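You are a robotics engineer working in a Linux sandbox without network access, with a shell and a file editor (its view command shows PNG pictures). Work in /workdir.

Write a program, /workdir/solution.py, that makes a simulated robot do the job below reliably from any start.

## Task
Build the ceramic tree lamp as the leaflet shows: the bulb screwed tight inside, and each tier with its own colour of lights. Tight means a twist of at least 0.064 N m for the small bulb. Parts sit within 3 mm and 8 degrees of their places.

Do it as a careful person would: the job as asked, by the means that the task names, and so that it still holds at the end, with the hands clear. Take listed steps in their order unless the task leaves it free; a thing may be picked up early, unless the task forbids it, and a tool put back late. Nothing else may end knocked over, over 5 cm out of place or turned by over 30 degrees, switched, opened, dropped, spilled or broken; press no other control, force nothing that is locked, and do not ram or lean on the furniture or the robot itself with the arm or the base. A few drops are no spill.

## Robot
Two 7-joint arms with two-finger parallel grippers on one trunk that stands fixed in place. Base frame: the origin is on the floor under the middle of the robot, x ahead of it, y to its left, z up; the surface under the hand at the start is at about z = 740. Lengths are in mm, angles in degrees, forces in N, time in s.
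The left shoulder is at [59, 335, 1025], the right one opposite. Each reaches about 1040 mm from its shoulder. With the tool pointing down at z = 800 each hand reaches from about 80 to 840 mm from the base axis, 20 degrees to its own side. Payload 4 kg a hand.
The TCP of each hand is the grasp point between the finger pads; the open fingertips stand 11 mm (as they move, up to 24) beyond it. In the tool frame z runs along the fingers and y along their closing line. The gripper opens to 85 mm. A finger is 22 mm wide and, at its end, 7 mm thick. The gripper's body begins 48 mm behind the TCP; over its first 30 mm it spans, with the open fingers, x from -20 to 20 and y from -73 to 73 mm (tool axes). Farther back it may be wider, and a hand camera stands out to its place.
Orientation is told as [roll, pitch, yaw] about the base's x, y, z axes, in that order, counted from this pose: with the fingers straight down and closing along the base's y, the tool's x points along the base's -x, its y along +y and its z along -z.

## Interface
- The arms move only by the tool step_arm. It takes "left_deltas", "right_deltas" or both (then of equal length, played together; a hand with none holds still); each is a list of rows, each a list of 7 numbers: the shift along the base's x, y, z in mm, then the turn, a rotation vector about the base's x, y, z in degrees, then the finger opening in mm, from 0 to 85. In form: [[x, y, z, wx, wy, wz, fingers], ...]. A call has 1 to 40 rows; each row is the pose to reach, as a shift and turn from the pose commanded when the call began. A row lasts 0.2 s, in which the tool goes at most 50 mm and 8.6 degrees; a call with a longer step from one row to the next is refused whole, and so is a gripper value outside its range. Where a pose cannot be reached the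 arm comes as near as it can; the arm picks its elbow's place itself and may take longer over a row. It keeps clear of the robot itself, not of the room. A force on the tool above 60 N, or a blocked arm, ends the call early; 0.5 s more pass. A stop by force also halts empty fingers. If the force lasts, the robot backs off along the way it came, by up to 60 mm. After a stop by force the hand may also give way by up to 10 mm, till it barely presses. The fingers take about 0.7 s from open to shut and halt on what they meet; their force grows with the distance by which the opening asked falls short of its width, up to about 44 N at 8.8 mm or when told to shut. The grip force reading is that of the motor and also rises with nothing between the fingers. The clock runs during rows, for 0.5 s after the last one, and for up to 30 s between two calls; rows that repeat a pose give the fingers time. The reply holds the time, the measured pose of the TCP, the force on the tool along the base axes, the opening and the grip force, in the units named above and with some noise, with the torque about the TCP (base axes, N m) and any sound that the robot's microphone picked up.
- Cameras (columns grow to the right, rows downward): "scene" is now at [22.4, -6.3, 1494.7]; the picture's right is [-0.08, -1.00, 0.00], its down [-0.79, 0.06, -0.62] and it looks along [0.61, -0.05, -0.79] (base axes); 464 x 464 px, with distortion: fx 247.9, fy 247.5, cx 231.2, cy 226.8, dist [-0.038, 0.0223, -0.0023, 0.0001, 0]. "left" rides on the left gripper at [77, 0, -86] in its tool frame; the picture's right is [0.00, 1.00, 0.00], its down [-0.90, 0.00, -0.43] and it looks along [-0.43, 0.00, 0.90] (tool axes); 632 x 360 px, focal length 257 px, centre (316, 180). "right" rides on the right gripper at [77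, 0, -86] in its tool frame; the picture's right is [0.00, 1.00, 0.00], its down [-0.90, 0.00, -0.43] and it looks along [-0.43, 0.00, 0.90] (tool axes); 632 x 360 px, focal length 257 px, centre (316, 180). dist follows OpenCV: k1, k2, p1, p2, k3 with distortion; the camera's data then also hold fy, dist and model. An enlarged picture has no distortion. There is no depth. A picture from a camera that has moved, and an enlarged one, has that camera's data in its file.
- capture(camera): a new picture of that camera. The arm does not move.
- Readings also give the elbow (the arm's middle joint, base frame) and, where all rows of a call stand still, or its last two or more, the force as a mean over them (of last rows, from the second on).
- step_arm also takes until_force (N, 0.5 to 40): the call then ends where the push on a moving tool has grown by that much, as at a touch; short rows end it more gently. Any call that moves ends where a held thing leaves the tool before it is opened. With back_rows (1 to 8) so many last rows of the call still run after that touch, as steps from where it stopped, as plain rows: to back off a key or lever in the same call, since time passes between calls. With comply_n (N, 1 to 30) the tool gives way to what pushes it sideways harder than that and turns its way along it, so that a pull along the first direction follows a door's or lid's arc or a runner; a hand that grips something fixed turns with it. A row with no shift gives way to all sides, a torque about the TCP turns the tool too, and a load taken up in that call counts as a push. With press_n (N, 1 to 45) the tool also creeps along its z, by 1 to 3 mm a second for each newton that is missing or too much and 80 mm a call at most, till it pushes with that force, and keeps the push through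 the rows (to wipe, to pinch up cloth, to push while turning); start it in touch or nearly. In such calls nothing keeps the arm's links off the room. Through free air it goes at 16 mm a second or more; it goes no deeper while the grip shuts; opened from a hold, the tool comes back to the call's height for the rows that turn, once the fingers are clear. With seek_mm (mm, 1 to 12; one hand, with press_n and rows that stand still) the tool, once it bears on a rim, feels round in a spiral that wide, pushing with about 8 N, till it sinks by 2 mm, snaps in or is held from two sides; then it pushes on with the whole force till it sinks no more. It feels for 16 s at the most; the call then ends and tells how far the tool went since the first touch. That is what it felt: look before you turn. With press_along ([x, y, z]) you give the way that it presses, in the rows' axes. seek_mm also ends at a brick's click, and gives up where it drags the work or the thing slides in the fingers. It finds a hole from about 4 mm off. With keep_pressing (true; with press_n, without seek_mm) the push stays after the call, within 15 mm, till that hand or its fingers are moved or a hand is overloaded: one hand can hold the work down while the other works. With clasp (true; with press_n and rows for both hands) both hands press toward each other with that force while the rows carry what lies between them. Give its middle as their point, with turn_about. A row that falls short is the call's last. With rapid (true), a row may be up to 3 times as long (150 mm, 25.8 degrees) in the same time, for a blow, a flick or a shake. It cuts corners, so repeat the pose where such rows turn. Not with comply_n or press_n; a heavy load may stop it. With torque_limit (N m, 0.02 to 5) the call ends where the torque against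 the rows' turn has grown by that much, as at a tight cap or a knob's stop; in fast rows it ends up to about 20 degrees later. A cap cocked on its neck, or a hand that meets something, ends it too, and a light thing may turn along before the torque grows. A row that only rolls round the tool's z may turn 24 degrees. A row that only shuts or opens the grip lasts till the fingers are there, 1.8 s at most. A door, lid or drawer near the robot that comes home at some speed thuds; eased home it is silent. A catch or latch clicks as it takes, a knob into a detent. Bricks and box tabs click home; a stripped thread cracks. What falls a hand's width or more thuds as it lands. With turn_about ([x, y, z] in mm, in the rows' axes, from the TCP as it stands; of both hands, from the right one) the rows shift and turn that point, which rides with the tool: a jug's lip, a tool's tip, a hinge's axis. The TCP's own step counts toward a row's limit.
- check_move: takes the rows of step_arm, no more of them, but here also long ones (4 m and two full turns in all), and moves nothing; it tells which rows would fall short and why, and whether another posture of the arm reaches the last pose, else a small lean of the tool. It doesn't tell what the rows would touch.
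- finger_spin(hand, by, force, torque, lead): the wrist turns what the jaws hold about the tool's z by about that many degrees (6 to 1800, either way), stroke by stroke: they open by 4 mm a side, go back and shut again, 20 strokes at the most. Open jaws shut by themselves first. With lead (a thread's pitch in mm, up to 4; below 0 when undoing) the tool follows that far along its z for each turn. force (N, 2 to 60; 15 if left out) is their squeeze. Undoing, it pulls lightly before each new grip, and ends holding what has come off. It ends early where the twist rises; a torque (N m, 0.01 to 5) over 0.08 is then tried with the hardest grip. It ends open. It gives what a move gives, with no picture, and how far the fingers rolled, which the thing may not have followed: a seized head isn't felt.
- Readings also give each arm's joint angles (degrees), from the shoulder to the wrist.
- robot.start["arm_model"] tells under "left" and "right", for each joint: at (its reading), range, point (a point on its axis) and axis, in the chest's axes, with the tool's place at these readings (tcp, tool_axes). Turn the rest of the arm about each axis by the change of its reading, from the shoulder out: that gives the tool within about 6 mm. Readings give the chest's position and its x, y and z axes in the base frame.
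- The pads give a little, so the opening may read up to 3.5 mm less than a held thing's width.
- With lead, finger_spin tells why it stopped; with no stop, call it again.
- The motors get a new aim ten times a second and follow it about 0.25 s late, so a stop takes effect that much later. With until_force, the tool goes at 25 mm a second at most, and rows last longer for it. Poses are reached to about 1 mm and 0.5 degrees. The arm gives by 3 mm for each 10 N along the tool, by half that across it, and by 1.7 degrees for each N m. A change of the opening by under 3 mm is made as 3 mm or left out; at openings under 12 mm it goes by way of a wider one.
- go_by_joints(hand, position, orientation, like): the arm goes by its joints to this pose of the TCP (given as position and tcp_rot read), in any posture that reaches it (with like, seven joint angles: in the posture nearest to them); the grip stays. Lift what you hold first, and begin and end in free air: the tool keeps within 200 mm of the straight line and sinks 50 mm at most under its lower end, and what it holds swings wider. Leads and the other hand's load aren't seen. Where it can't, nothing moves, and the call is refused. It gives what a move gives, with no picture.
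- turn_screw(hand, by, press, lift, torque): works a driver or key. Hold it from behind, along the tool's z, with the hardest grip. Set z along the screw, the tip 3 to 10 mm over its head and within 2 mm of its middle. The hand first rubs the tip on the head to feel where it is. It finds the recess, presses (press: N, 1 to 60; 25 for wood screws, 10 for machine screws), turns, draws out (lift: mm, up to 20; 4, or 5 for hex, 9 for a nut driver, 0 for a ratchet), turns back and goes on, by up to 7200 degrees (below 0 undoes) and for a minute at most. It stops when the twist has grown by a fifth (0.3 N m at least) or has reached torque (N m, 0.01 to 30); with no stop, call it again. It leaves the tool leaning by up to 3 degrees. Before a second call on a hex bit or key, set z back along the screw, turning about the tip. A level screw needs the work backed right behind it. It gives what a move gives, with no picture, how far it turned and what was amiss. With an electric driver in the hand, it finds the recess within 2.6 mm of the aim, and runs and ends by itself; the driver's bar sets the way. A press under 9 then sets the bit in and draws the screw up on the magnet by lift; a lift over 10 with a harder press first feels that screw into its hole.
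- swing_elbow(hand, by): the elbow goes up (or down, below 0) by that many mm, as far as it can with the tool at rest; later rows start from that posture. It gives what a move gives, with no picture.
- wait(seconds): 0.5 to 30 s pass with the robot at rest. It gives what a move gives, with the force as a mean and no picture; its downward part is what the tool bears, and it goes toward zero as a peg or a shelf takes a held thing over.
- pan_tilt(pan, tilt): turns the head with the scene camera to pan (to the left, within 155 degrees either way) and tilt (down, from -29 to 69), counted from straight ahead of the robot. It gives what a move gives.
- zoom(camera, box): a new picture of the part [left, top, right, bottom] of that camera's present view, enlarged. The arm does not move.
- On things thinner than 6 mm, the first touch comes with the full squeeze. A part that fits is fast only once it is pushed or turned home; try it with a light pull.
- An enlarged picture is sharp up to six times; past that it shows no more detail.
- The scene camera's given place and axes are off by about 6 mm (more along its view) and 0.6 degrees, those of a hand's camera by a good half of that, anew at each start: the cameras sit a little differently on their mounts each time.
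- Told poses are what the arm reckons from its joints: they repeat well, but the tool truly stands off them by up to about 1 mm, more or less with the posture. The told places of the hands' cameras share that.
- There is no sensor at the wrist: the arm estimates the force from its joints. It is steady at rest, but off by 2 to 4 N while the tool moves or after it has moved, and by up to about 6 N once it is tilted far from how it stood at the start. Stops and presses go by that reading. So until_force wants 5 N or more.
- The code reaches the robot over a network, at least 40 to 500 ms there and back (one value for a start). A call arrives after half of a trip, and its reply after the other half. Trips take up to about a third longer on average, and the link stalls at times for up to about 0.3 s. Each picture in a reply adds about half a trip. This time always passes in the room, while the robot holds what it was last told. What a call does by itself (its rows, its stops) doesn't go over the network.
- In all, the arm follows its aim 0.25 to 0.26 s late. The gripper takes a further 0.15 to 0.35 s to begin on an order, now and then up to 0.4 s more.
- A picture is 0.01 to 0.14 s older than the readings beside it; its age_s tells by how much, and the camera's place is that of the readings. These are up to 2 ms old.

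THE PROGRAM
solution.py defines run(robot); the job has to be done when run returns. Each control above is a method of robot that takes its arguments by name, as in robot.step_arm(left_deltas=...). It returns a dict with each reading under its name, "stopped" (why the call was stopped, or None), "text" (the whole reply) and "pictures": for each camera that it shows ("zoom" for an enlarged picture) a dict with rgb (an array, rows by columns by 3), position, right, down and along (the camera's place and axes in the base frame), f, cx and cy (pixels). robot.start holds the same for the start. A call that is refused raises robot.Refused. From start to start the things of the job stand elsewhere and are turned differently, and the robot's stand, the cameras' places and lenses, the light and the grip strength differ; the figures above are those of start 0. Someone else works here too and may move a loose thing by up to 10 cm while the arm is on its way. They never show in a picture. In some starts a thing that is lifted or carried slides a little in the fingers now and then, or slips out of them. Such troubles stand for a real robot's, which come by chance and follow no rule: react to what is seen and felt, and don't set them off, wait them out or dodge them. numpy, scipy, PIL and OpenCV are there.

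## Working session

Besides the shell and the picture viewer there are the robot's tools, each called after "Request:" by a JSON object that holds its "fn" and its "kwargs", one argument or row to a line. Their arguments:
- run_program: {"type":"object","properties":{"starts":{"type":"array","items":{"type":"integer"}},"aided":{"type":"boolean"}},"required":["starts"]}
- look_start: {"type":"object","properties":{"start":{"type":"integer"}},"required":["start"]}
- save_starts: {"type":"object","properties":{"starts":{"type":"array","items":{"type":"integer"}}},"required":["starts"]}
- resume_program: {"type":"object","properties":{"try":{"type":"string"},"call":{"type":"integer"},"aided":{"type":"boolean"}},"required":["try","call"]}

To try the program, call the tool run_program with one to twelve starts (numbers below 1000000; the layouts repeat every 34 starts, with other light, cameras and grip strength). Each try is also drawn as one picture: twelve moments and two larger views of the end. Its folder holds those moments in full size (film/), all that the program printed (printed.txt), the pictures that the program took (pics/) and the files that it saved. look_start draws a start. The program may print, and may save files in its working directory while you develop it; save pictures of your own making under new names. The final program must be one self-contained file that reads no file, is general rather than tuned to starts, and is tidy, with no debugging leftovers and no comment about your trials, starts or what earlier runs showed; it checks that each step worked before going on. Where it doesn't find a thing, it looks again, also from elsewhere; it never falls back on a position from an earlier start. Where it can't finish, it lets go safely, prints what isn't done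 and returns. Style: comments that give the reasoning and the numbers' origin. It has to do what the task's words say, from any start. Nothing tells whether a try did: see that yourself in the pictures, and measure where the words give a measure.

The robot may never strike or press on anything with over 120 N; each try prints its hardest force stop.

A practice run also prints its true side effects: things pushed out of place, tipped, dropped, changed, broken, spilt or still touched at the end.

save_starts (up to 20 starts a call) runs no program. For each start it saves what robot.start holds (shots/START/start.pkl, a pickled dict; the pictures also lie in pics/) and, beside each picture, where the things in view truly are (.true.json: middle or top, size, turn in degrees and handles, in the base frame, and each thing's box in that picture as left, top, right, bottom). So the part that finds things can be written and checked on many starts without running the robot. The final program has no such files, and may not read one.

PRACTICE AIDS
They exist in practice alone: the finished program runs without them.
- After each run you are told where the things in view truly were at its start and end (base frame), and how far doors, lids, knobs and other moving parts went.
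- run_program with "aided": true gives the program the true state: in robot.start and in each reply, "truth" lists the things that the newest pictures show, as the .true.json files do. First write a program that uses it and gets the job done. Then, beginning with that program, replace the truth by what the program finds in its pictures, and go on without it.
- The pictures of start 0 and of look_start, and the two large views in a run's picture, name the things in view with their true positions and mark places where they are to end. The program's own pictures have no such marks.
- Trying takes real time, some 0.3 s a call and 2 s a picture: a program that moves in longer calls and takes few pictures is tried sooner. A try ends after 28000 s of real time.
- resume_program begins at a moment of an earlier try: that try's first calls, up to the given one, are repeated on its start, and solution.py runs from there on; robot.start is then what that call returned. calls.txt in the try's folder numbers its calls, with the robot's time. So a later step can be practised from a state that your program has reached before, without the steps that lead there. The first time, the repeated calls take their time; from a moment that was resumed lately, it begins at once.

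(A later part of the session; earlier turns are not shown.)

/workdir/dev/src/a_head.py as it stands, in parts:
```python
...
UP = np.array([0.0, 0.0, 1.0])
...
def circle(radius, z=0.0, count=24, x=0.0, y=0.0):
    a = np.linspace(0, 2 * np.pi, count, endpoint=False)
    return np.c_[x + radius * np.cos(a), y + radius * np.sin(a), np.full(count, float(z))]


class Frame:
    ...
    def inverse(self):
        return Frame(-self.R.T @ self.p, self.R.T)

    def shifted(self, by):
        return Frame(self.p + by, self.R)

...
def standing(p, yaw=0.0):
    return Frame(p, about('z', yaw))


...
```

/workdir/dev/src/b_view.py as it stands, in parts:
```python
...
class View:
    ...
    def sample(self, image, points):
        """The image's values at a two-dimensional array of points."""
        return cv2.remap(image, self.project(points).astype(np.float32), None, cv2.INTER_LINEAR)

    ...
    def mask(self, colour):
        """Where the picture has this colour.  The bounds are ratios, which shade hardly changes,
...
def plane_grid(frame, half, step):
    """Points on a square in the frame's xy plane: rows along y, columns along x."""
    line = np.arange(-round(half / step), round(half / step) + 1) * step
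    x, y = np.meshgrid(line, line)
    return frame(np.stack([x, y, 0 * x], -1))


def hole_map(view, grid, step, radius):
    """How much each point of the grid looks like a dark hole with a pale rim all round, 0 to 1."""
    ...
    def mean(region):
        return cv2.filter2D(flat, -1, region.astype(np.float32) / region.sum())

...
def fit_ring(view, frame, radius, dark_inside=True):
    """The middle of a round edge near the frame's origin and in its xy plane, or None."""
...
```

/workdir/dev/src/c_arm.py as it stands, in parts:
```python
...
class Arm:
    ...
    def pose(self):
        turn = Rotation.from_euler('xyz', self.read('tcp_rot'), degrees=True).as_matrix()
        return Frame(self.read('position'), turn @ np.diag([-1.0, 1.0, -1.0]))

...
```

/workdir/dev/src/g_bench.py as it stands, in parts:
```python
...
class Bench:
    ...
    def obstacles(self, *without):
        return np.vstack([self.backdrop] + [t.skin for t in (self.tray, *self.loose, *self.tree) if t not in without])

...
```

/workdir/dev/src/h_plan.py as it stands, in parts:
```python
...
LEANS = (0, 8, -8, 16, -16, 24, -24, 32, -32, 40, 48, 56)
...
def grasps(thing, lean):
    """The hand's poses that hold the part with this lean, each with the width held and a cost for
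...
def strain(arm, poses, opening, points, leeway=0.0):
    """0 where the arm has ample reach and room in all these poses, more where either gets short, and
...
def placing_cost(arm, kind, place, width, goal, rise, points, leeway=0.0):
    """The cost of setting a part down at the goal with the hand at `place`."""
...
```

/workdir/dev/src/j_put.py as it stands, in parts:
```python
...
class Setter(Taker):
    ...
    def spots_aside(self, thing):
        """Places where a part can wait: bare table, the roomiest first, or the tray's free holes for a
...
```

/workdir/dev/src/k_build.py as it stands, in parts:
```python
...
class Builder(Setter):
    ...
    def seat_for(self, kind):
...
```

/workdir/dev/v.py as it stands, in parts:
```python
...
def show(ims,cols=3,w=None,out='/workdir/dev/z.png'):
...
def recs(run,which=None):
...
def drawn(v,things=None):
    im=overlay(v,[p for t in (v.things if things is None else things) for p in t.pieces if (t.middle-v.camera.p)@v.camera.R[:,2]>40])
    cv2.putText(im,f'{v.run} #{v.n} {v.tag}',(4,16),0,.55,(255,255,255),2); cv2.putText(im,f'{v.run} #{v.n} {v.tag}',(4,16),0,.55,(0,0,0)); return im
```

```bash
cd /workdir/dev/src; cat k_build.py; cat ../dbg.py ../v.py ../build.sh ../ed.py ../sr.py
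```

```text
# ---------------------------------------------------------------- building the lamp

class Builder(Setter):
    def __init__(self, robot):
        super().__init__(robot)
        self.colours = None                 # of the lights, for each tier from the bottom up
        self.switch = None                  # the way that the switch faces, counted from the base's x axis
        self.tight = False

    def part(self, kind):
        return next(thing for thing in self.tree if thing.kind == kind)

    def steps_left(self):
        """The parts that are not on the lamp yet, in the leaflet's order."""
        kinds = ['base', 'bulb', *(kind for tier, colour in zip(TIERS, self.colours or LIGHTS)
                                   for kind in (tier, *[colour] * 4)), 'tip', 'star']
        for thing in self.tree:
            kinds.remove(thing.kind)
        return kinds

    def nearest_arm(self, place):
        return max(self.arms, key=lambda arm: arm.slack(tool_pose(place, arm.outward(place))) + 15 * (arm is self.busy))

    def seat_for(self, kind):
        base = self.part('base').pose
        if kind == 'bulb':                  # it stands 9 deep in the socket before its thread bites
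            return Seat(upright_at([base(37 * UP)]), mouth=(9.0, 10.0))
        if kind == 'star':                  # on the leaflet it faces the way that the switch does
            return Seat(upright_at([self.part('tip').pose((42 - STEM) * UP)], base.yaw + self.switch + 90, 2),
                        mouth=(STEM, SHAPES['tip'].bore))
        if kind in LIGHTS:
            tier = self.part(TIERS[self.colours.index(kind)])
            places = [place for place in tier.pose(tier.shape.sockets - STEM * UP)
                      if all(norm(place - thing.pose.p) > 10 for thing in self.tree)]
            return Seat(upright_at(places), mouth=(STEM - CHAMFER, HOLE))
        stack = ('base', *TIERS, 'tip')
        below = self.part(stack[stack.index(kind) - 1])
        # Each collar has 2 degrees of play, which is not to add up.  The large tier comes down over the bulb.
        yaw = below.pose.yaw + np.clip(wrap(base.yaw - below.pose.yaw, 90), -1, 1)
        return Seat(upright_at([below.pose(below.shape.shoulder * UP)], yaw, 4), 68.0 if kind == 'large' else 26.0)

    # ---- the base and the bulb

    def begin_with_base(self):
        base = next((thing for thing in self.loose if thing.kind == 'base'), None)
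        if base is None:
            raise Trouble('the base is not in sight')
        arm = self.nearest_arm(base.pose(90 * UP))
        view = self.look_at(arm, base.pose(circle(23, 46, 4)), base.skin)
        pose = fit_base(view, base.pose, 25)
        if pose is None:
            raise Trouble('the base is no longer where it was')
        base.pose = pose
        rec('base', arm, view, self, [base], pose.p, pose.yaw)  #D
        self.switch = self.find_switch(arm, base)
        say('switch', wrap(pose.yaw + self.switch))  #D
        self.loose.remove(base)
        self.tree.append(base)

    def find_switch(self, arm, base):
        """The switch is in line with one side of the boss.  The head sees the near sides, a hand the others."""
        def look(view):
            for way in list(unknown):
                side = standing(base.pose.p, base.pose.yaw + way)
                if in_sight(view.camera.p, side((62, 0, 10)), self.obstacles(base)):
                    seen = shows_switch(view, side)
                    if seen is not None:
                        unknown[:] = [way] if seen else [other for other in unknown if other != way]
                    if seen:
                        return

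        unknown = [0, 90, 180, 270]
        look(self.head_look(base.surroundings))
        for skip, way in itertools.product((0, 1), list(unknown)):
            if len(unknown) > 1 and way in unknown:
                side = standing(base.pose.p, base.pose.yaw + way)
                with contextlib.suppress(NoWay):
                    look(self.look_at(arm, side([(135, 0, 10)]), side(circle(30, 10, x=62)), skip=skip))
        if len({way % 180 for way in unknown}) != 1:
            raise Trouble('the switch on the base is not in sight')
        return unknown[0]

    def screw_tight(self):
        """Turns the bulb till the twist rises to 0.1 N m twice running: that is well over the 0.064 asked
        for, and under the 0.15 at which the base would turn along on the table.  The pitch is 2.7."""
        base, bulb = self.part('base'), self.part('bulb')
        place = bulb.pose((29 + fingertips(bulb.shape.width)) * UP)
        arm = self.nearest_arm(place)
        if arm.white is None:
            self.calibrate(arm)
        arm.grip = bulb.shape.width + 20
        grasp = tool_pose(place, arm.outward(place))
        self.travel(arm, grasp.shifted(STANDOFF * UP))
        if arm.step(arm.line(grasp, 4), until_force=10):
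            arm.back_off()
            raise Trouble('the fingers met something on their way to the bulb')
        arm.fingers(0.0)
        if abs(arm.opening - bulb.shape.width) > 4:
            arm.fingers(bulb.shape.width + 20)
            arm.back_off()
            self.tree.remove(bulb)
            raise Trouble('the bulb is not in its socket')
        rolled = stops = 0
        while stops < 2 and rolled < 1800:
            reply = self.link.call('finger_spin', hand=arm.side, by=12 if stops else 360, force=15, torque=0.1, lead=2.7)
            say('  spin', arm.pose.p, arm.pose.yaw, reply['fingers rolled'], reply['stopped'])  #D
            stops = stops + 1 if 'twist' in (reply['stopped'] or '') else 0
            rolled += max(20, abs(reply['fingers rolled']))
        arm.aim = arm.pose
        arm.fingers(bulb.shape.width + 20)
        arm.back_off()
        if stops < 2:
            raise Trouble('the bulb does not get tight')
        self.tight = True
        # The base may have gone along a little.
        view = self.look_at(arm, base.pose(circle(23, 46, 4)), base.skin)
        rim = fit_ring(view, standing(base.pose(20 * UP)), 60.5, dark_inside=False)
        base.pose = turn_of_base(view, base.pose if rim is None else standing(rim - 20 * UP, base.pose.yaw))
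        bulb.pose = standing(base.pose(30 * UP))
        rec('base2', arm, view, self, [base, bulb], base.pose.p, base.pose.yaw)  #D

    # ---- the other parts

    def add(self, kind):
        """Fetches a part, unless it is in a hand already, sets it on the lamp and checks it there."""
        seat = self.seat_for(kind)
        arm = self.busy if self.busy and self.busy.load else self.fetch(kind, seat)
        goal = self.aim(arm, seat)
        (self.stir_home if kind in LIGHTS else self.feel_home)(arm, goal * arm.load.pose.inverse())
        thing = Thing(self.let_go(arm).kind, goal)
        self.tree.append(thing)
        arm.back_off()
        if kind != 'bulb' and not self.sits(arm, thing):
            self.tree.remove(thing)
            raise Trouble(f'the {thing} does not sit in its place')

    def sits(self, arm, thing):
        """Whether a part that has just been let go of is in its place."""
        if thing.shape.holes is None:
            arm.rest()
            view = arm.look(thing.surroundings)
            _, overlap = fit_on_level(view, self.mask_for(view, thing.shape.colour, thing), thing)
            pose, fit = fit_by_edges(view, thing, np.eye(3), [(-2.4, 2.4)] * 2 + [(0, 0)] * 4)
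            rec('placed', arm, view, self, [Thing(thing.kind, pose)], overlap, fit, pose.p - thing.pose.p, self.is_gone(view, thing))  #D
            return overlap > 0.4 or fit > 0.6
        view = self.look_at(arm, thing.pose(thing.shape.holes), thing.skin)
        pose, count = fit_by_holes(view, thing, np.eye(3), np.array([5.0, 5, 5, 3, 3, 5]))
        exact = fit_exactly(view, thing, self.tray.pose, 6)
        rec('seated', arm, view, self, [Thing(thing.kind, pose)], count, pose.p - thing.pose.p, pose.tilt, exact and exact.p - thing.pose.p, exact and wrap(exact.yaw - thing.pose.yaw, 90))  #D
        if exact is None or abs(pose.p[2] - thing.pose.p[2]) > 4 or pose.tilt > 4:
            return False
        thing.pose = standing(exact.p, exact.yaw if thing.kind in TIERS else thing.pose.yaw)
        return True

    # ---- the whole job

    def recover(self, trouble):
        arm = self.busy
        if arm and arm.load and arm.opening < arm.load.shape.width - 9:
            arm.load = None
        if arm and arm.load:
            arm.follow(arm.line(arm.aim.shifted(15 * UP), 5))
        elif not isinstance(trouble, NoWay):
            self.look_round()

    def build(self):
        self.get_ready()
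        say('ready', self.colours, [str(t) for t in self.loose if t.pose.tilt > 20], len(self.loose))  #D
        failures = 0
        while self.steps_left():
            kind = self.steps_left()[0]
            try:
                if kind == 'base':
                    self.begin_with_base()
                elif kind == 'large' and not self.tight:
                    self.screw_tight()
                else:
                    self.add(kind)
                failures = 0
            except Trouble as trouble:
                failures += 1
                if failures == 6:
                    raise
                print(f'Trying again: {trouble}.')
                say('TROUBLE', self.busy and (self.busy.pose.p, self.busy.opening))  #D
                self.recover(trouble)
        self.park()


def run(robot):
    begin(robot)  #D
    builder = Builder(robot)
    try:
        builder.build()
        print('The lamp is built.')
    except (Trouble, robot.Refused) as trouble:
        print(f'Given up: {trouble}.  Not done: {builder.steps_left()}')
    finish(builder)  #D


# ---- DEV helpers
import sys,pickle,time,os
np.set_printoptions(precision=1,suppress=True,linewidth=200)
DEV=dict(recs=[],t0=time.time())
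def fmt(x):
    if isinstance(x,(float,np.floating)): return f'{x:.2f}'
    if isinstance(x,np.ndarray): return '['+' '.join(f'{v:.1f}' for v in x.ravel())+']'
    if isinstance(x,(tuple,list)): return '('+' '.join(map(fmt,x))+')'
    return str(x)
def say(*a):
    print(f"{DEV['link'].readings['time']:5.0f}" if 'link' in DEV else '',*map(fmt,a))
def begin(robot):
    sys.stdout=open('log.txt','w',buffering=1); os.makedirs('rec',exist_ok=True)
    init=Link.__init__
    def i2(s,r): init(s,r); DEV['link']=s
    Link.__init__=i2
    call=Link.call
    def c2(s,control,**k):
        r=call(s,control,**k)
        for l in r['text'].split('\n'):
            if 'heard' in l: say('   HEARD',l)
        if r.get('stopped') and 'until_force' not in k and control!='finger_spin': say('   STOP',control,r['stopped'])
        return r
    Link.call=c2
def pack(t): return (t.kind,t.pose.p,t.pose.R)
def rec(tag,arm,v,B,things,*info):
    n=len(DEV['recs']); say(f'  #{n}',tag,*info)
    cv2.imwrite(f'rec/{n}.jpg',v.rgb[:,:,::-1],[cv2.IMWRITE_JPEG_QUALITY,95,cv2.IMWRITE_JPEG_SAMPLING_FACTOR,cv2.IMWRITE_JPEG_SAMPLING_FACTOR_444])
    DEV['recs'].append(dict(n=n,tag=tag,view=dict(position=v.told.p,right=v.told.R[:,0],down=v.told.R[:,1],along=v.told.R[:,2],f=v.f,cx=v.middle[0]+.5,cy=v.middle[1]+.5),
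        camera=(v.camera.p,v.camera.R),white=v.white,side=arm and arm.side,hand=arm and (arm.pose.p,arm.pose.R),opening=arm and arm.opening,load=arm and arm.load and pack(arm.load),
        things=[pack(t) for t in things],tree=[pack(t) for t in B.tree],loose=[pack(t) for t in B.loose],tray=pack(B.tray),info=fmt(info)))
    pickle.dump(dict(recs=DEV['recs'],leaflet=B.leaflet,backdrop=B.backdrop,table=getattr(B,'table',None),centre=B.centre,colours=B.colours,switch=B.switch),open('recs.pkl','wb'))
def truth(B,name):
    T=B.link.readings.get('truth') or []; T=T['things'] if isinstance(T,dict) else T
    return [{k:t[k] for k in ('centre','yaw','tilt','foot_top_z') if k in t} for t in T if name in t['name']]
def txt(B,arm=None):
    other={'left':'right','right':'left'}.get((arm or B.busy or B.arms[0]).side)
    return ' | '.join(l for l in B.link.readings['text'].split('\n') if not any(k in l for k in ('joint angles','elbow:','chest','head pan','truth',other+'_','time:')))
def finish(B):
    say('END real',time.time()-DEV['t0'],'cpu',time.process_time())
    if B.tree:
        try:
            v=B.head_look(np.vstack([t.skin for t in B.tree])); rec('end',None,v,B,[])
        except Exception as e: say('no end picture',e)
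import sys,pickle,json,glob; sys.path.insert(0,'/workdir/dev')
from PIL import Image
for _f in sorted(glob.glob('/workdir/dev/src/*.py')): exec(compile(open(_f).read(),_f,'exec'))
np.set_printoptions(precision=2,suppress=True,linewidth=200)
def load(f,fix=None):
    p=json.load(open(f.replace('.png','.json'))); p['rgb']=np.array(Image.open(f).convert('RGB')); return View(p,fix or Frame())
def show(ims,cols=3,w=None,out='/workdir/dev/z.png'):
    a=[]
    for x in ims:
        x=np.asarray(x)
        if x.dtype!=np.uint8: x=(np.clip(x,0,1)*255).astype(np.uint8) if x.max()<=1.5 else np.clip(x,0,255).astype(np.uint8)
        x=Image.fromarray(x).convert('RGB')
        a.append(x.resize((w,int(x.height*w/x.width)),Image.LANCZOS) if w else x)
    w=max(x.width for x in a); h=max(x.height for x in a); W=Image.new('RGB',(w*min(cols,len(a)),h*((len(a)+cols-1)//cols)))
    for i,x in enumerate(a): W.paste(x,((i%cols)*w,(i//cols)*h))
    W.save(out)
def overlay(v,pieces,im=None,col=(255,0,255)):
    im=v.rgb.copy() if im is None else im
    for pc in pieces: cv2.polylines(im,[cv2.convexHull((v.project(pc)*16).astype(np.int32))],True,col,1,cv2.LINE_AA,4)
    return im
def offline(view,white=None):
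    B=Bench.__new__(Bench); B.loose=[];B.tree=[];B.arms=[]; B.centre=view.at_height(view.size/2,790); view.white=white_of(view.rgb) if white is None else white; B.take_in_fixtures(view); return B
class FakeArm(Arm):
    def __init__(s,side):
        s.side=side; s.sign=1 if side=='left' else -1; s.shoulder=np.array([59.,335*s.sign,1025]); s.fix=Frame(); s.grip=40; s.load=None; s.white=1
def offline(view,white=None):
    B=Worker.__new__(Worker); B.loose=[];B.tree=[];B.arms=[FakeArm('left'),FakeArm('right')]; B.busy=None; B.centre=view.at_height(view.size/2,790); view.white=white_of(view.rgb) if white is None else white; B.take_in_fixtures(view); B.survey(view)
    B.table=ConvexHull(np.vstack([B.leaflet[:2],*B.tray.pieces,*(t.pose.p for t in B.loose)])[:,:2]).equations; return B
def dplan(p):
    if p is None: return 'NONE'
    pl=p.goal*(p.thing.pose.inverse()*p.grasp); a=turn_and_lean(p.grasp); b=turn_and_lean(pl); return f"{p.thing.kind[:3]}:{p.arm.side[0]}{p.cost:.1f} w{p.width:.0f}+{p.spread:.0f} t{wrap(a[0]-p.arm.outward(p.grasp.p)):.0f} l{a[1]:.0f} > t{wrap(b[0]-p.arm.outward(pl.p)):.0f} l{b[1]:.0f}"
def layout(s):
    d=pickle.load(open(f'/workdir/dev/lay{s}.pkl','rb')); B=Worker.__new__(Worker); B.tree=[]; B.arms=[FakeArm('left'),FakeArm('right')]; B.busy=None
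    B.loose=[Thing(k,Frame(p,R)) for k,p,R in d['loose']]; B.tray=Thing('tray',Frame(*d['tray'])); B.leaflet,B.backdrop,B.table,B.centre=d['leaflet'],d['backdrop'],d['table'],d['centre']; return B
def records(run):
    for d in pickle.load(open(f'/workdir/runs/{run}/data.pkl','rb')):
        v=View(d['view'],Frame(*d['fix']),d['white']); v.tag=d['tag']; v.hand=Frame(*d['hand']); v.opening=d['opening']
        v.load=d['load'] and Thing(d['load'][0],Frame(*d['load'][1:])); v.held=v.load and Thing(v.load.kind,v.hand*v.load.pose); v.tree=[Thing(k,Frame(p,R)) for k,p,R in d['tree']]
        v.paint(v.hidden,v.hand(box_corners(hand_boxes(round(v.opening))[:8])),1,wider=0.012*v.f)
        yield v
def crop(v,im,pts,size=(200,300)):
    uv=v.project(pts); m=(uv.min(0)+uv.max(0))/2; s=size[1]/np.ptp(uv[:,1])
    return cv2.warpAffine(im,np.array([[s,0,size[0]/2-s*m[0]],[0,s,size[1]/2-s*m[1]]]),size)
def unpack(t): return t and Thing(t[0],Frame(t[1],t[2]))
def recs(run,which=None):
    D=pickle.load(open(f'/workdir/runs/{run}/recs.pkl','rb'))
    for d in D['recs']:
        if which is not None and d['n'] not in which and d['tag'] not in which: continue
        v=View(dict(d['view'],rgb=np.array(Image.open(f"/workdir/runs/{run}/rec/{d['n']}.jpg"))),white=d['white']); v.camera=Frame(*d['camera'])
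        v.n,v.tag,v.info,v.opening,v.side,v.run=d['n'],d['tag'],d['info'],d['opening'],d['side'],run
        v.things=[unpack(t) for t in d['things']]; v.load=unpack(d['load'])
        B=Builder.__new__(Builder); B.arms=[FakeArm('left'),FakeArm('right')]; B.failures=[]; B.busy=None
        B.tree,B.loose,B.tray=[unpack(t) for t in d['tree']],[unpack(t) for t in d['loose']],unpack(d['tray'])
        for k in ('leaflet','backdrop','table','centre','colours','switch'): setattr(B,k,D[k])
        v.B=B
        if d['hand']:
            v.hand=Frame(*d['hand']); v.paint(v.hidden,v.hand(box_corners(hand_boxes(round(v.opening))[:8])),1,wider=0.012*v.f)
            v.arm=B.busy=B.arms[d['side']=='right']; v.arm.aim=v.hand; v.arm.load=v.load; v.arm.grip=0 if v.load else v.opening; v.arm.fix=(v.hand*CAMERA).inverse()*v.camera
        yield v
def rec(*a): pass
def say(*a): print(*a)
def drawn(v,things=None):
    im=overlay(v,[p for t in (v.things if things is None else things) for p in t.pieces if (t.middle-v.camera.p)@v.camera.R[:,2]>40])
    cv2.putText(im,f'{v.run} #{v.n} {v.tag}',(4,16),0,.55,(255,255,255),2); cv2.putText(im,f'{v.run} #{v.n} {v.tag}',(4,16),0,.55,(0,0,0)); return im
#!/bin/bash
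# build.sh            -> dev build (with #D lines and dbg.py) ; build.sh final -> clean build ; other args are appended
cd /workdir
if [ "$1" = final ]; then cat dev/src/*.py | grep -v '  #D$' > solution.py; else cat dev/src/*.py dev/dbg.py "$@" > solution.py; fi
python3 -m py_compile solution.py
def sub(f,a,b,n=1):
    f='/workdir/dev/'+(f if '/' in f or f in ('dbg.py','v.py') else 'src/'+f); s=open(f).read(); assert s.count(a)==n,(f,a,s.count(a)); open(f,'w').write(s.replace(a,b))
def between(f,a,b,new):
    f='/workdir/dev/src/'+f; s=open(f).read(); assert s.count(a)==1,(a,s.count(a)); i=s.index(a); j=s.index(b,i+1) if b else len(s); open(f,'w').write(s[:i]+new+s[j:])
# sr.py cols w run n n n [run n n ...] : recorded views with overlays -> z.png
from v import *
cols,w=int(sys.argv[1]),int(sys.argv[2]); ims=[]; run=None
for a in sys.argv[3:]:
    if '_start' in a: run=a
    else: ims+=[drawn(v) for v in recs(run,[int(a) if a.isdigit() else a])]
show(ims,cols,w)
```

```bash
cd /workdir; for s in 1 2; do echo "=== $s"; tail -32 runs/023_start$s/log.txt | cut -c1-260; done; cd dev; python3 sr.py 3 632 023_start9 113 116 119 122 023_start11 114 117
```

```text
=== 1
  848   #94 gripped 0.75 [0.6 0.5 0.0] [0.0 0.0 0.0] 12.40
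  850 put blue light [522.5 -121.6 747.0] [-15.1 -0.1]
  856   #95 hover 0.79 [-0.0 0.4 -0.3] [0.0 0.0 0.0] 12.40
  856   #96 mouth [1.4 -0.4 0.0]
  866   feel [0.0 0.0 0.0] stopped in row 20 (left hand): 0.00 [0.2 0.5 1.1] 12.40
  869 take blue light right 5.29 [44.7 8.0] [521.7 -124.2 788.5] 12.40 16.00
  887   #97 wide
  887   #98 close (0.71 True) [0.1 -0.2 0.0] 0.00
  895   #99 gripped 0.65 [-0.5 0.7 0.0] [0.0 0.0 0.0] 12.00
  898 put blue light [747.1 -201.0 878.3] [44.9 7.7]
  904   #100 hover 0.68 [-0.0 -0.1 -0.4] [0.0 0.0 0.0] 12.00
  904   #101 mouth [0.0 2.1 0.0]
  914   #102 deep None [-0.3 -0.0 0.7] [-0.4 0.8 5.3]
  921   #103 placed 0.89 0.69 [0.2 0.2 0.0] False
Trying again: no hand can bring the blue light to its place.
  921 TROUBLE ([741.4 -205.6 964.4] 20.40)
  937   #104 over 3
Trying again: no hand can bring the blue light to its place.
  937 TROUBLE None
  937   #105 over 3
Trying again: no hand can bring the blue light to its place.
  937 TROUBLE None
  937   #106 over 3
Trying again: no hand can bring the blue light to its place.
  937 TROUBLE None
  937   #107 over 3
Trying again: no hand can bring the blue light to its place.
  937 TROUBLE None
  937   #108 over 3
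Given up: no hand can bring the blue light to its place.  Not done: ['blue', 'tip', 'star']
  937 END real 574.59 cpu 103.91
  937   #109 end
=== 2
  775 right_position: [771.8, 64.0, 794.8] | right_tcp_rot: [-0.2, 24.1, 175.3] | right_ft_force: [-1.2, 0.0, 2.3] | right_mean force: [-1.24, -0.28, 0.9] | right_wrist_torque: [0.03, 0.0, -0.04] | right_grip_width: 18.1 | right_grasp_force: 34.2 | right joint
Trying again: the fingers did not close on the tip.
  778 TROUBLE ([753.2 65.5 833.5] 40.00)
  785   #115 over 2
  785 take tip left 4.80 [-4.9 32.0] [769.0 64.6 791.2] 24.00 16.00
  795   #116 wide
  795   #117 close (0.92 True) [0.7 -0.4 0.0] 0.58
  800 left_position: [770.5, 64.0, 793.9] | left_tcp_rot: [0.2, 32.3, 175.7] | left_ft_force: [2.0, -0.8, 4.3] | left_mean force: [1.76, -0.81, 2.08] | left_wrist_torque: [0.09, 0.34, -0.06] | left_grip_width: 18.1 | left_grasp_force: 34.5 | left joints allow 
Trying again: the fingers did not close on the tip.
  804 TROUBLE ([746.9 66.8 828.0] 40.00)
  810   #118 over 2
  810 take tip left 4.80 [-49.3 32.0] [773.4 71.4 791.2] 24.00 16.00
  819   #119 wide
  819   #120 close (0.92 True) [2.9 -0.8 0.0] 0.37
  824 left_position: [776.3, 71.4, 793.1] | left_tcp_rot: [0.1, 32.1, 131.0] | left_ft_force: [2.0, -1.3, 2.9] | left_mean force: [2.16, -1.06, 1.37] | left_wrist_torque: [0.11, 0.22, -0.14] | left_grip_width: 18.1 | left_grasp_force: 34.8 | left joints allow 
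Trying again: the fingers did not close on the tip.
  827 TROUBLE ([760.1 89.7 829.0] 40.00)
  833   #121 over 2
  833 take tip left 4.91 [41.0 32.0] [775.2 55.3 791.2] 24.00 16.00
  842   #122 wide
  842   #123 close (0.90 True) [1.9 -1.0 0.0] -0.40
  847 left_position: [777.4, 54.3, 793.9] | left_tcp_rot: [0.2, 31.9, -139.6] | left_ft_force: [1.7, 1.8, 2.6] | left_mean force: [1.62, 1.37, 1.62] | left_wrist_torque: [-0.18, 0.42, -0.07] | left_grip_width: 18.1 | left_grasp_force: 34.4 | left joints allow 
Trying again: the fingers did not close on the tip.
  851 TROUBLE ([758.8 39.6 829.0] 40.00)
  856   #124 over 2
  856 take tip right 5.19 [175.6 -32.0] [774.5 62.2 791.2] 24.00 16.00
  870   #125 wide
  870   #126 close (0.87 True) [2.8 0.8 0.0] -1.04
  876 right_position: [777.6, 63.2, 794.2] | right_tcp_rot: [0.0, -32.3, -5.5] | right_ft_force: [-0.3, -1.8, 2.5] | right_mean force: [-0.6, -1.76, 1.03] | right_wrist_torque: [0.39, 0.11, 0.24] | right_grip_width: 18.1 | right_grasp_force: 34.7 | right joint
Given up: the fingers did not close on the tip.  Not done: ['tip', 'star']
  879 END real 460.61 cpu 45.87
  889   #127 end
```

View /workdir/dev/z.png

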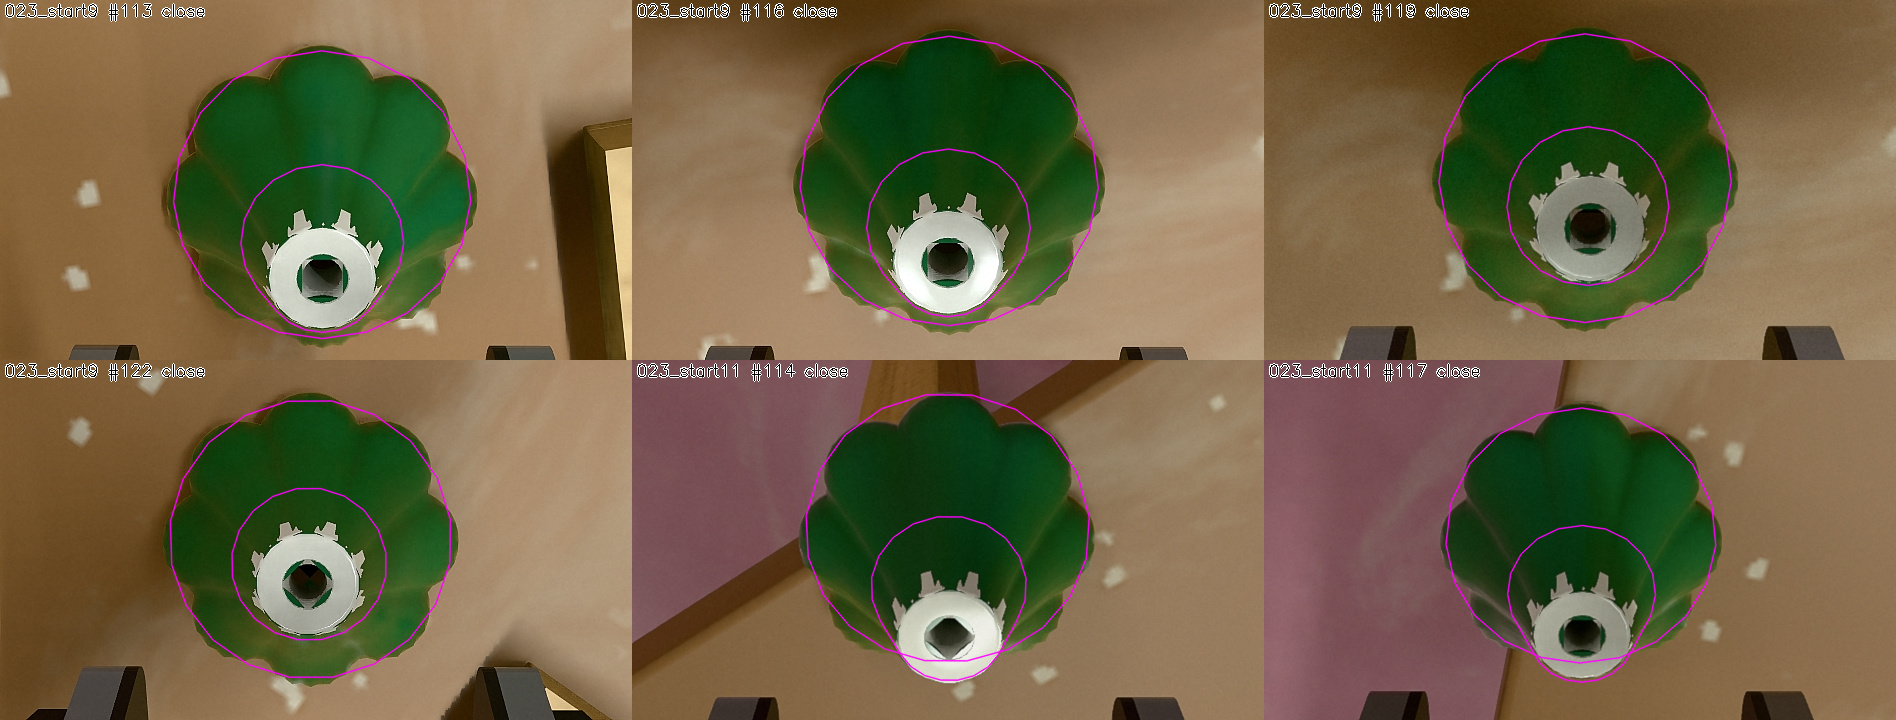

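```bash
cd /workdir/dev; cat > t30.py <<'E'
from v import *
ims=[]
for run in ('023_start9','023_start11','023_start2'):
  for v in recs(run,['close']):
    t=v.things[0]
    if t.kind!='tip': continue
    fr=standing(t.pose(42*UP))
    step=.8; grid=plane_grid(fr,18,step); sc=hole_map(v,grid,step,4.0)
    c=grid.reshape(-1,3)[sc.argmax()]
    a=fit_ring(v,standing(c),4.0); b=fit_ring(v,standing(c),9.0,False)
    top=b if b is not None else c
    ways=circle(1,count=96)
    def wave(image,middle,radii,count):
        ring=v.sample(image,middle+ways*radii[:,None,None]).mean(0); z=ring@(ways[:,:2]@(1,1j))**count/48
        return np.angle(z,deg=True)/count,abs(z)
    r,g,bl=v.channels
    L=wave((v.mask('green')==1).astype(np.float32),top-39*UP,np.linspace(22,28,13),8)
    S=wave((g-r)/(g+r+30),top-.5*UP,np.linspace(2.8,3.8,6),4)
    ring=v.sample(v.pale,top+ways*np.linspace(7,11,41)[:,None,None]); rad=np.linspace(7,11,41)[np.gradient(ring,axis=0).argmin(0)]
    print(run,v.n,round(sc.max(),2),c-fr.p,None if a is None else a-fr.p,None if b is None else b-fr.p,'r',np.median(rad),'lobes',np.array(L),'sq',np.array(S),round(t.pose.yaw,1))
    im=v.sample(v.rgb,plane_grid(standing(top),11,.1)); ims.append(im)
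show(ims,6)
E
python3 t30.py
```

```text
023_start9 113 0.62 [0. 0. 0.] [ 0. -0.  0.] [ 0.12 -0.31  0.  ] r 8.1 lobes [-9.5   0.25] sq [35.3   0.15] 35.4
023_start9 116 0.67 [0. 0. 0.] [-0.    0.01  0.  ] [0.32 0.18 0.  ] r 8.3 lobes [-9.8   0.27] sq [36.75  0.13] 35.2
023_start9 119 0.63 [0. 0. 0.] [-0.01 -0.    0.  ] [0.22 0.22 0.  ] r 8.4 lobes [-9.67  0.28] sq [35.42  0.13] 35.3
023_start9 122 0.67 [0. 0. 0.] [0. 0. 0.] [ 0.25 -0.14  0.  ] r 8.2 lobes [-9.55  0.28] sq [35.57  0.17] 35.5
023_start9 125 0.63 [0. 0. 0.] [0.01 0.01 0.  ] [-0.14 -0.77  0.  ] r 8.25 lobes [-9.02  0.12] sq [34.52  0.03] 36.7
023_start9 128 0.62 [0. 0. 0.] [0. 0. 0.] [-0.1  -0.27  0.  ] r 8.1 lobes [-9.46  0.32] sq [35.6   0.14] 35.5
023_start11 114 0.5 [-0.8 -0.8  0. ] None [-0.28 -0.38  0.  ] r 8.3 lobes [10.67  0.24] sq [16.54  0.01] 11.1
023_start11 117 0.69 [0. 0. 0.] [-0.02 -0.01  0.  ] [0.63 0.07 0.  ] r 8.25 lobes [10.98  0.23] sq [11.63  0.07] 11.0
023_start11 120 0.48 [ 0.  -0.8  0. ] [ 0.35 -1.02  0.  ] [ 0.25 -0.43  0.  ] r 8.4 lobes [11.51  0.23] sq [7.32 0.  ] 11.0
023_start11 123 0.57 [0. 0. 0.] [-0.01 -0.    0.  ] [ 0.47 -0.4   0.  ] r 8.3 lobes [11.25  0.22] sq [10.67  0.06] 11.1
023_start11 126 0.64 [0. 0. 0.] [-0.  0.  0.] [-0.51  0.34  0.  ] r 8.3 lobes [11.51  0.25] sq [10.48  0.07] 11.5
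023_start11 129 0.53 [0. 0. 0.] [-0.01 -0.    0.  ] [ 0.05 -0.5   0.  ] r 8.2 lobes [10.92  0.19] sq [10.15  0.07] 10.9
023_start2 111 0.66 [0. 0. 0.] [0. 0. 0.] None r 8.3 lobes [-4.73  0.26] sq [40.57  0.15] 40.3
023_start2 114 0.71 [0. 0. 0.] [-0.01  0.    0.  ] None r 8.4 lobes [-4.91  0.27] sq [40.18  0.15] 40.1
023_start2 117 0.66 [0. 0. 0.] [-0. -0.  0.] None r 8.3 lobes [-4.38  0.27] sq [40.58  0.11] 40.7
023_start2 120 0.67 [0. 0. 0.] [ 0. -0.  0.] [-0.39 -0.08  0.  ] r 8.2 lobes [-4.02  0.27] sq [40.08  0.09] 41.0
023_start2 123 0.57 [0. 0. 0.] [0.   0.01 0.  ] None r 7.9 lobes [-4.38  0.28] sq [40.55  0.1 ] 40.6
023_start2 126 0.46 [-17.6  -7.2   0. ] None None r 9.350000000000001 lobes [2.56 0.07] sq [-43.48   0.02] 39.6
```

View /workdir/dev/z.png

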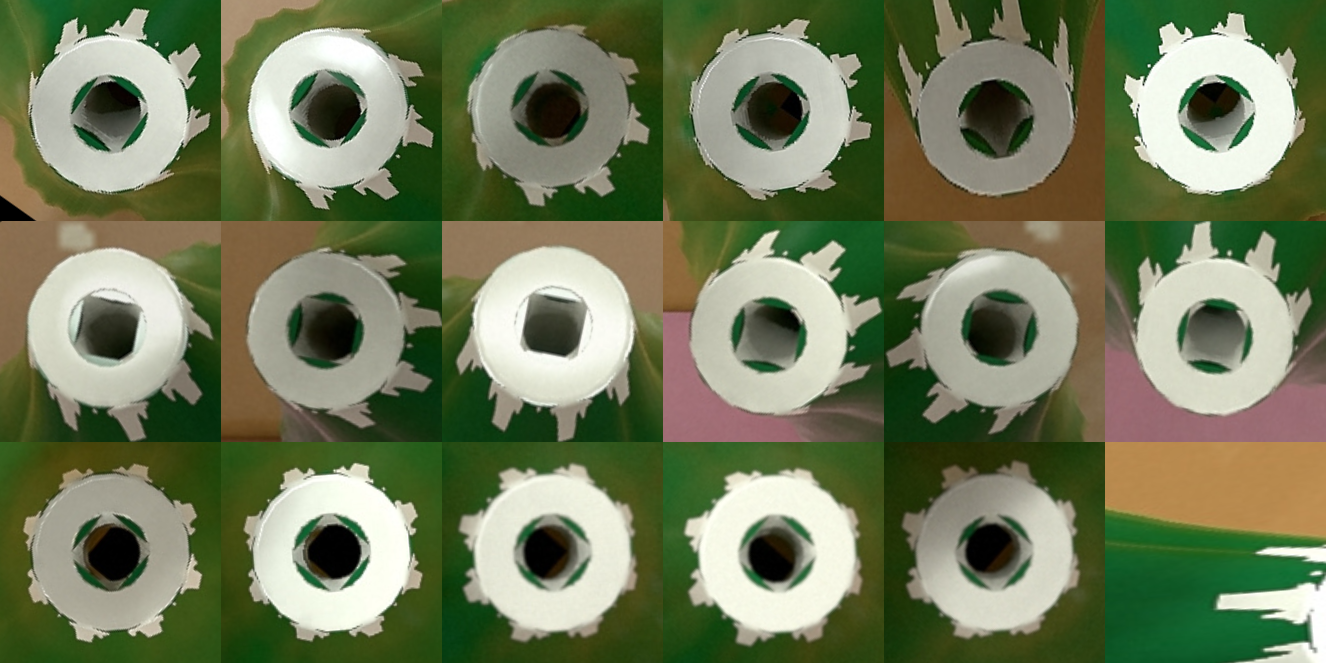

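```bash
cd /workdir/dev; grep -n "stopover\|take \|TROUBLE\|Trying" ../runs/023_start1/log.txt | cut -c1-150; cat > t31.py <<'E'
from v import *
v=next(recs('023_start1',[108])); B=v.B
for t in B.loose: print(t,t.pose.p,round(t.pose.tilt))
print('tree',[ (str(t),t.pose.p) for t in B.tree if t.kind in('base','blue','small')], 'tray',B.tray.pose.p,B.tray.pose.yaw,'leaflet',B.leaflet)
seat=B.seat_for('blue'); print(seat.poses[0].p)
th=[t for t in B.loose if t.kind=='blue'][0]
pts=B.obstacles(th)
for arm in B.arms:
  for lean in LEANS:
    row=[]
    for g,w,c in grasps(th,lean):
        if c>0: continue
        s=strain(arm,[g,g.shifted(-22*g.R[:,2]),g.shifted(-45*g.R[:,2]),g.shifted(30*UP)],w+8,pts)
        hand=th.pose.inverse()*g; 
        row.append(s)
    g,w,c=next(grasps(th,lean)); hand=th.pose.inverse()*g
    pc=[placing_cost(arm,'blue',go*hand,w,go,26,pts) for go in seat.poses]
    print(arm.side,lean,'take',round(min(row),1),sum(np.isfinite(row)),'place',round(min(pc),1),sum(np.isfinite(pc)))
print(B.spots_aside(th))
show([drawn(v)],1,1100)
E
python3 t31.py
```

```text
5:  105 take bulb right 7.16 [-125.1 -8.0] [682.9 -121.1 769.2] 21.60 16.00
20:  271 take large tier right 4.75 [41.9 32.0] [858.2 -88.0 812.1] 40 16.00
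28:  309 take red light right 0.83 [0.0 0.0] [627.4 -175.8 780.2] 12.40 16.00
37:  345 take red light right 0.95 [0.0 0.0] [508.8 -62.4 780.2] 12.40 16.00
46:  381 take red light right 1.93 [30.0 8.0] [693.1 69.1 780.0] 12.40 16.00
55:  418 take red light right 2.41 [-45.0 8.0] [453.6 -133.3 781.5] 12.40 16.00
64:  457 take medium tier right 0.10 [-32.2 0.0] [554.7 -350.3 811.8] 31 16.00
72:  493 take yellow light right 0.87 [30.0 0.0] [547.3 -19.1 780.2] 12.40 16.00
81:  531 take yellow light right 0.99 [-15.0 0.0] [393.2 -178.9 780.2] 12.40 16.00
90:  570 take yellow light right 2.30 [-45.0 0.0] [586.3 -8.3 780.2] 12.40 16.00
99:  610 take yellow light right 3.81 [-15.0 8.0] [614.5 -258.1 781.5] 12.40 16.00
108:  648 take small tier right 1.13 [45.8 -8.0] [357.5 -304.8 810.3] 20 16.00
118:  696 take blue light right 1.59 [-15.0 0.0] [493.9 -430.1 780.2] 12.40 16.00
127:  740 take blue light right 2.12 [15.0 -8.0] [333.7 -236.5 778.0] 12.40 16.00
136:  784 stopover; direct None
137:  784 take blue light left 3.38 [-15.0 0.0] [689.5 124.7 781.7] 12.40 16.00
146:  869 take blue light right 5.29 [44.7 8.0] [521.7 -124.2 788.5] 12.40 16.00
155:Trying again: no hand can bring the blue light to its place.
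156:  921 TROUBLE ([741.4 -205.6 964.4] 20.40)
158:Trying again: no hand can bring the blue light to its place.
159:  937 TROUBLE None
161:Trying again: no hand can bring the blue light to its place.
162:  937 TROUBLE None
164:Trying again: no hand can bring the blue light to its place.
165:  937 TROUBLE None
167:Trying again: no hand can bring the blue light to its place.
168:  937 TROUBLE None
tip [763.23  32.09 740.  ] 0
blue light [754.49 106.02 740.  ] 0
star [ 440.53 -232.84  747.  ] 0
tree [('base', array([ 720.11, -224.96,  740.  ])), ('small tier', array([ 720.08, -224.86,  868.  ])), ('blue light', array([ 694.13, -248.05,  878.3 ])), ('blue light', array([ 695.11, -196.93,  878.3 ])), ('blue light', array([ 747.12, -198.93,  878.3 ]))] tray [ 554.1  -122.08  757.97] -134.9154727647769 leaflet [[ 923.87 -192.93  740.  ]
 [ 621.9  -490.36  740.  ]
 [ 730.67 -598.21 1000.44]
 [1032.54 -300.67 1000.19]]
[ 743.9  -251.85  878.3 ]
left 0 take inf 0 place inf 0
left 8 take 0.0 10 place inf 0
left -8 take 0.0 7 place inf 0
left 16 take 0.0 11 place inf 0
left -16 take 0.0 8 place inf 0
left 24 take 0.0 11 place inf 0
left -24 take 0.0 9 place inf 0
left 32 take 0.0 9 place inf 0
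left -32 take 0.0 9 place inf 0
left 40 take 0.0 7 place inf 0
left 48 take 0.0 5 place inf 0
left 56 take 0.0 4 place inf 0
right 0 take inf 0 place inf 0
right 8 take inf 0 place inf 0
right -8 take inf 0 place inf 0
right 16 take inf 0 place inf 0
right -16 take inf 0 place inf 0
right 24 take 0.0 5 place inf 0
right -24 take 0.0 2 place inf 0
right 32 take 0.0 6 place inf 0
right -32 take 0.0 5 place inf 0
right 40 take 0.0 4 place inf 0
right 48 take 0.0 3 place inf 0
right 56 take 0.0 2 place inf 0
[array([ 523.69, -122.13,  757.97]), array([ 554.14, -152.49,  757.97]), array([554.05, -91.68, 757.97]), array([ 584.51, -122.04,  757.97]), array([584.42, -61.23, 757.97]), array([ 523.78, -182.94,  757.97])]
```

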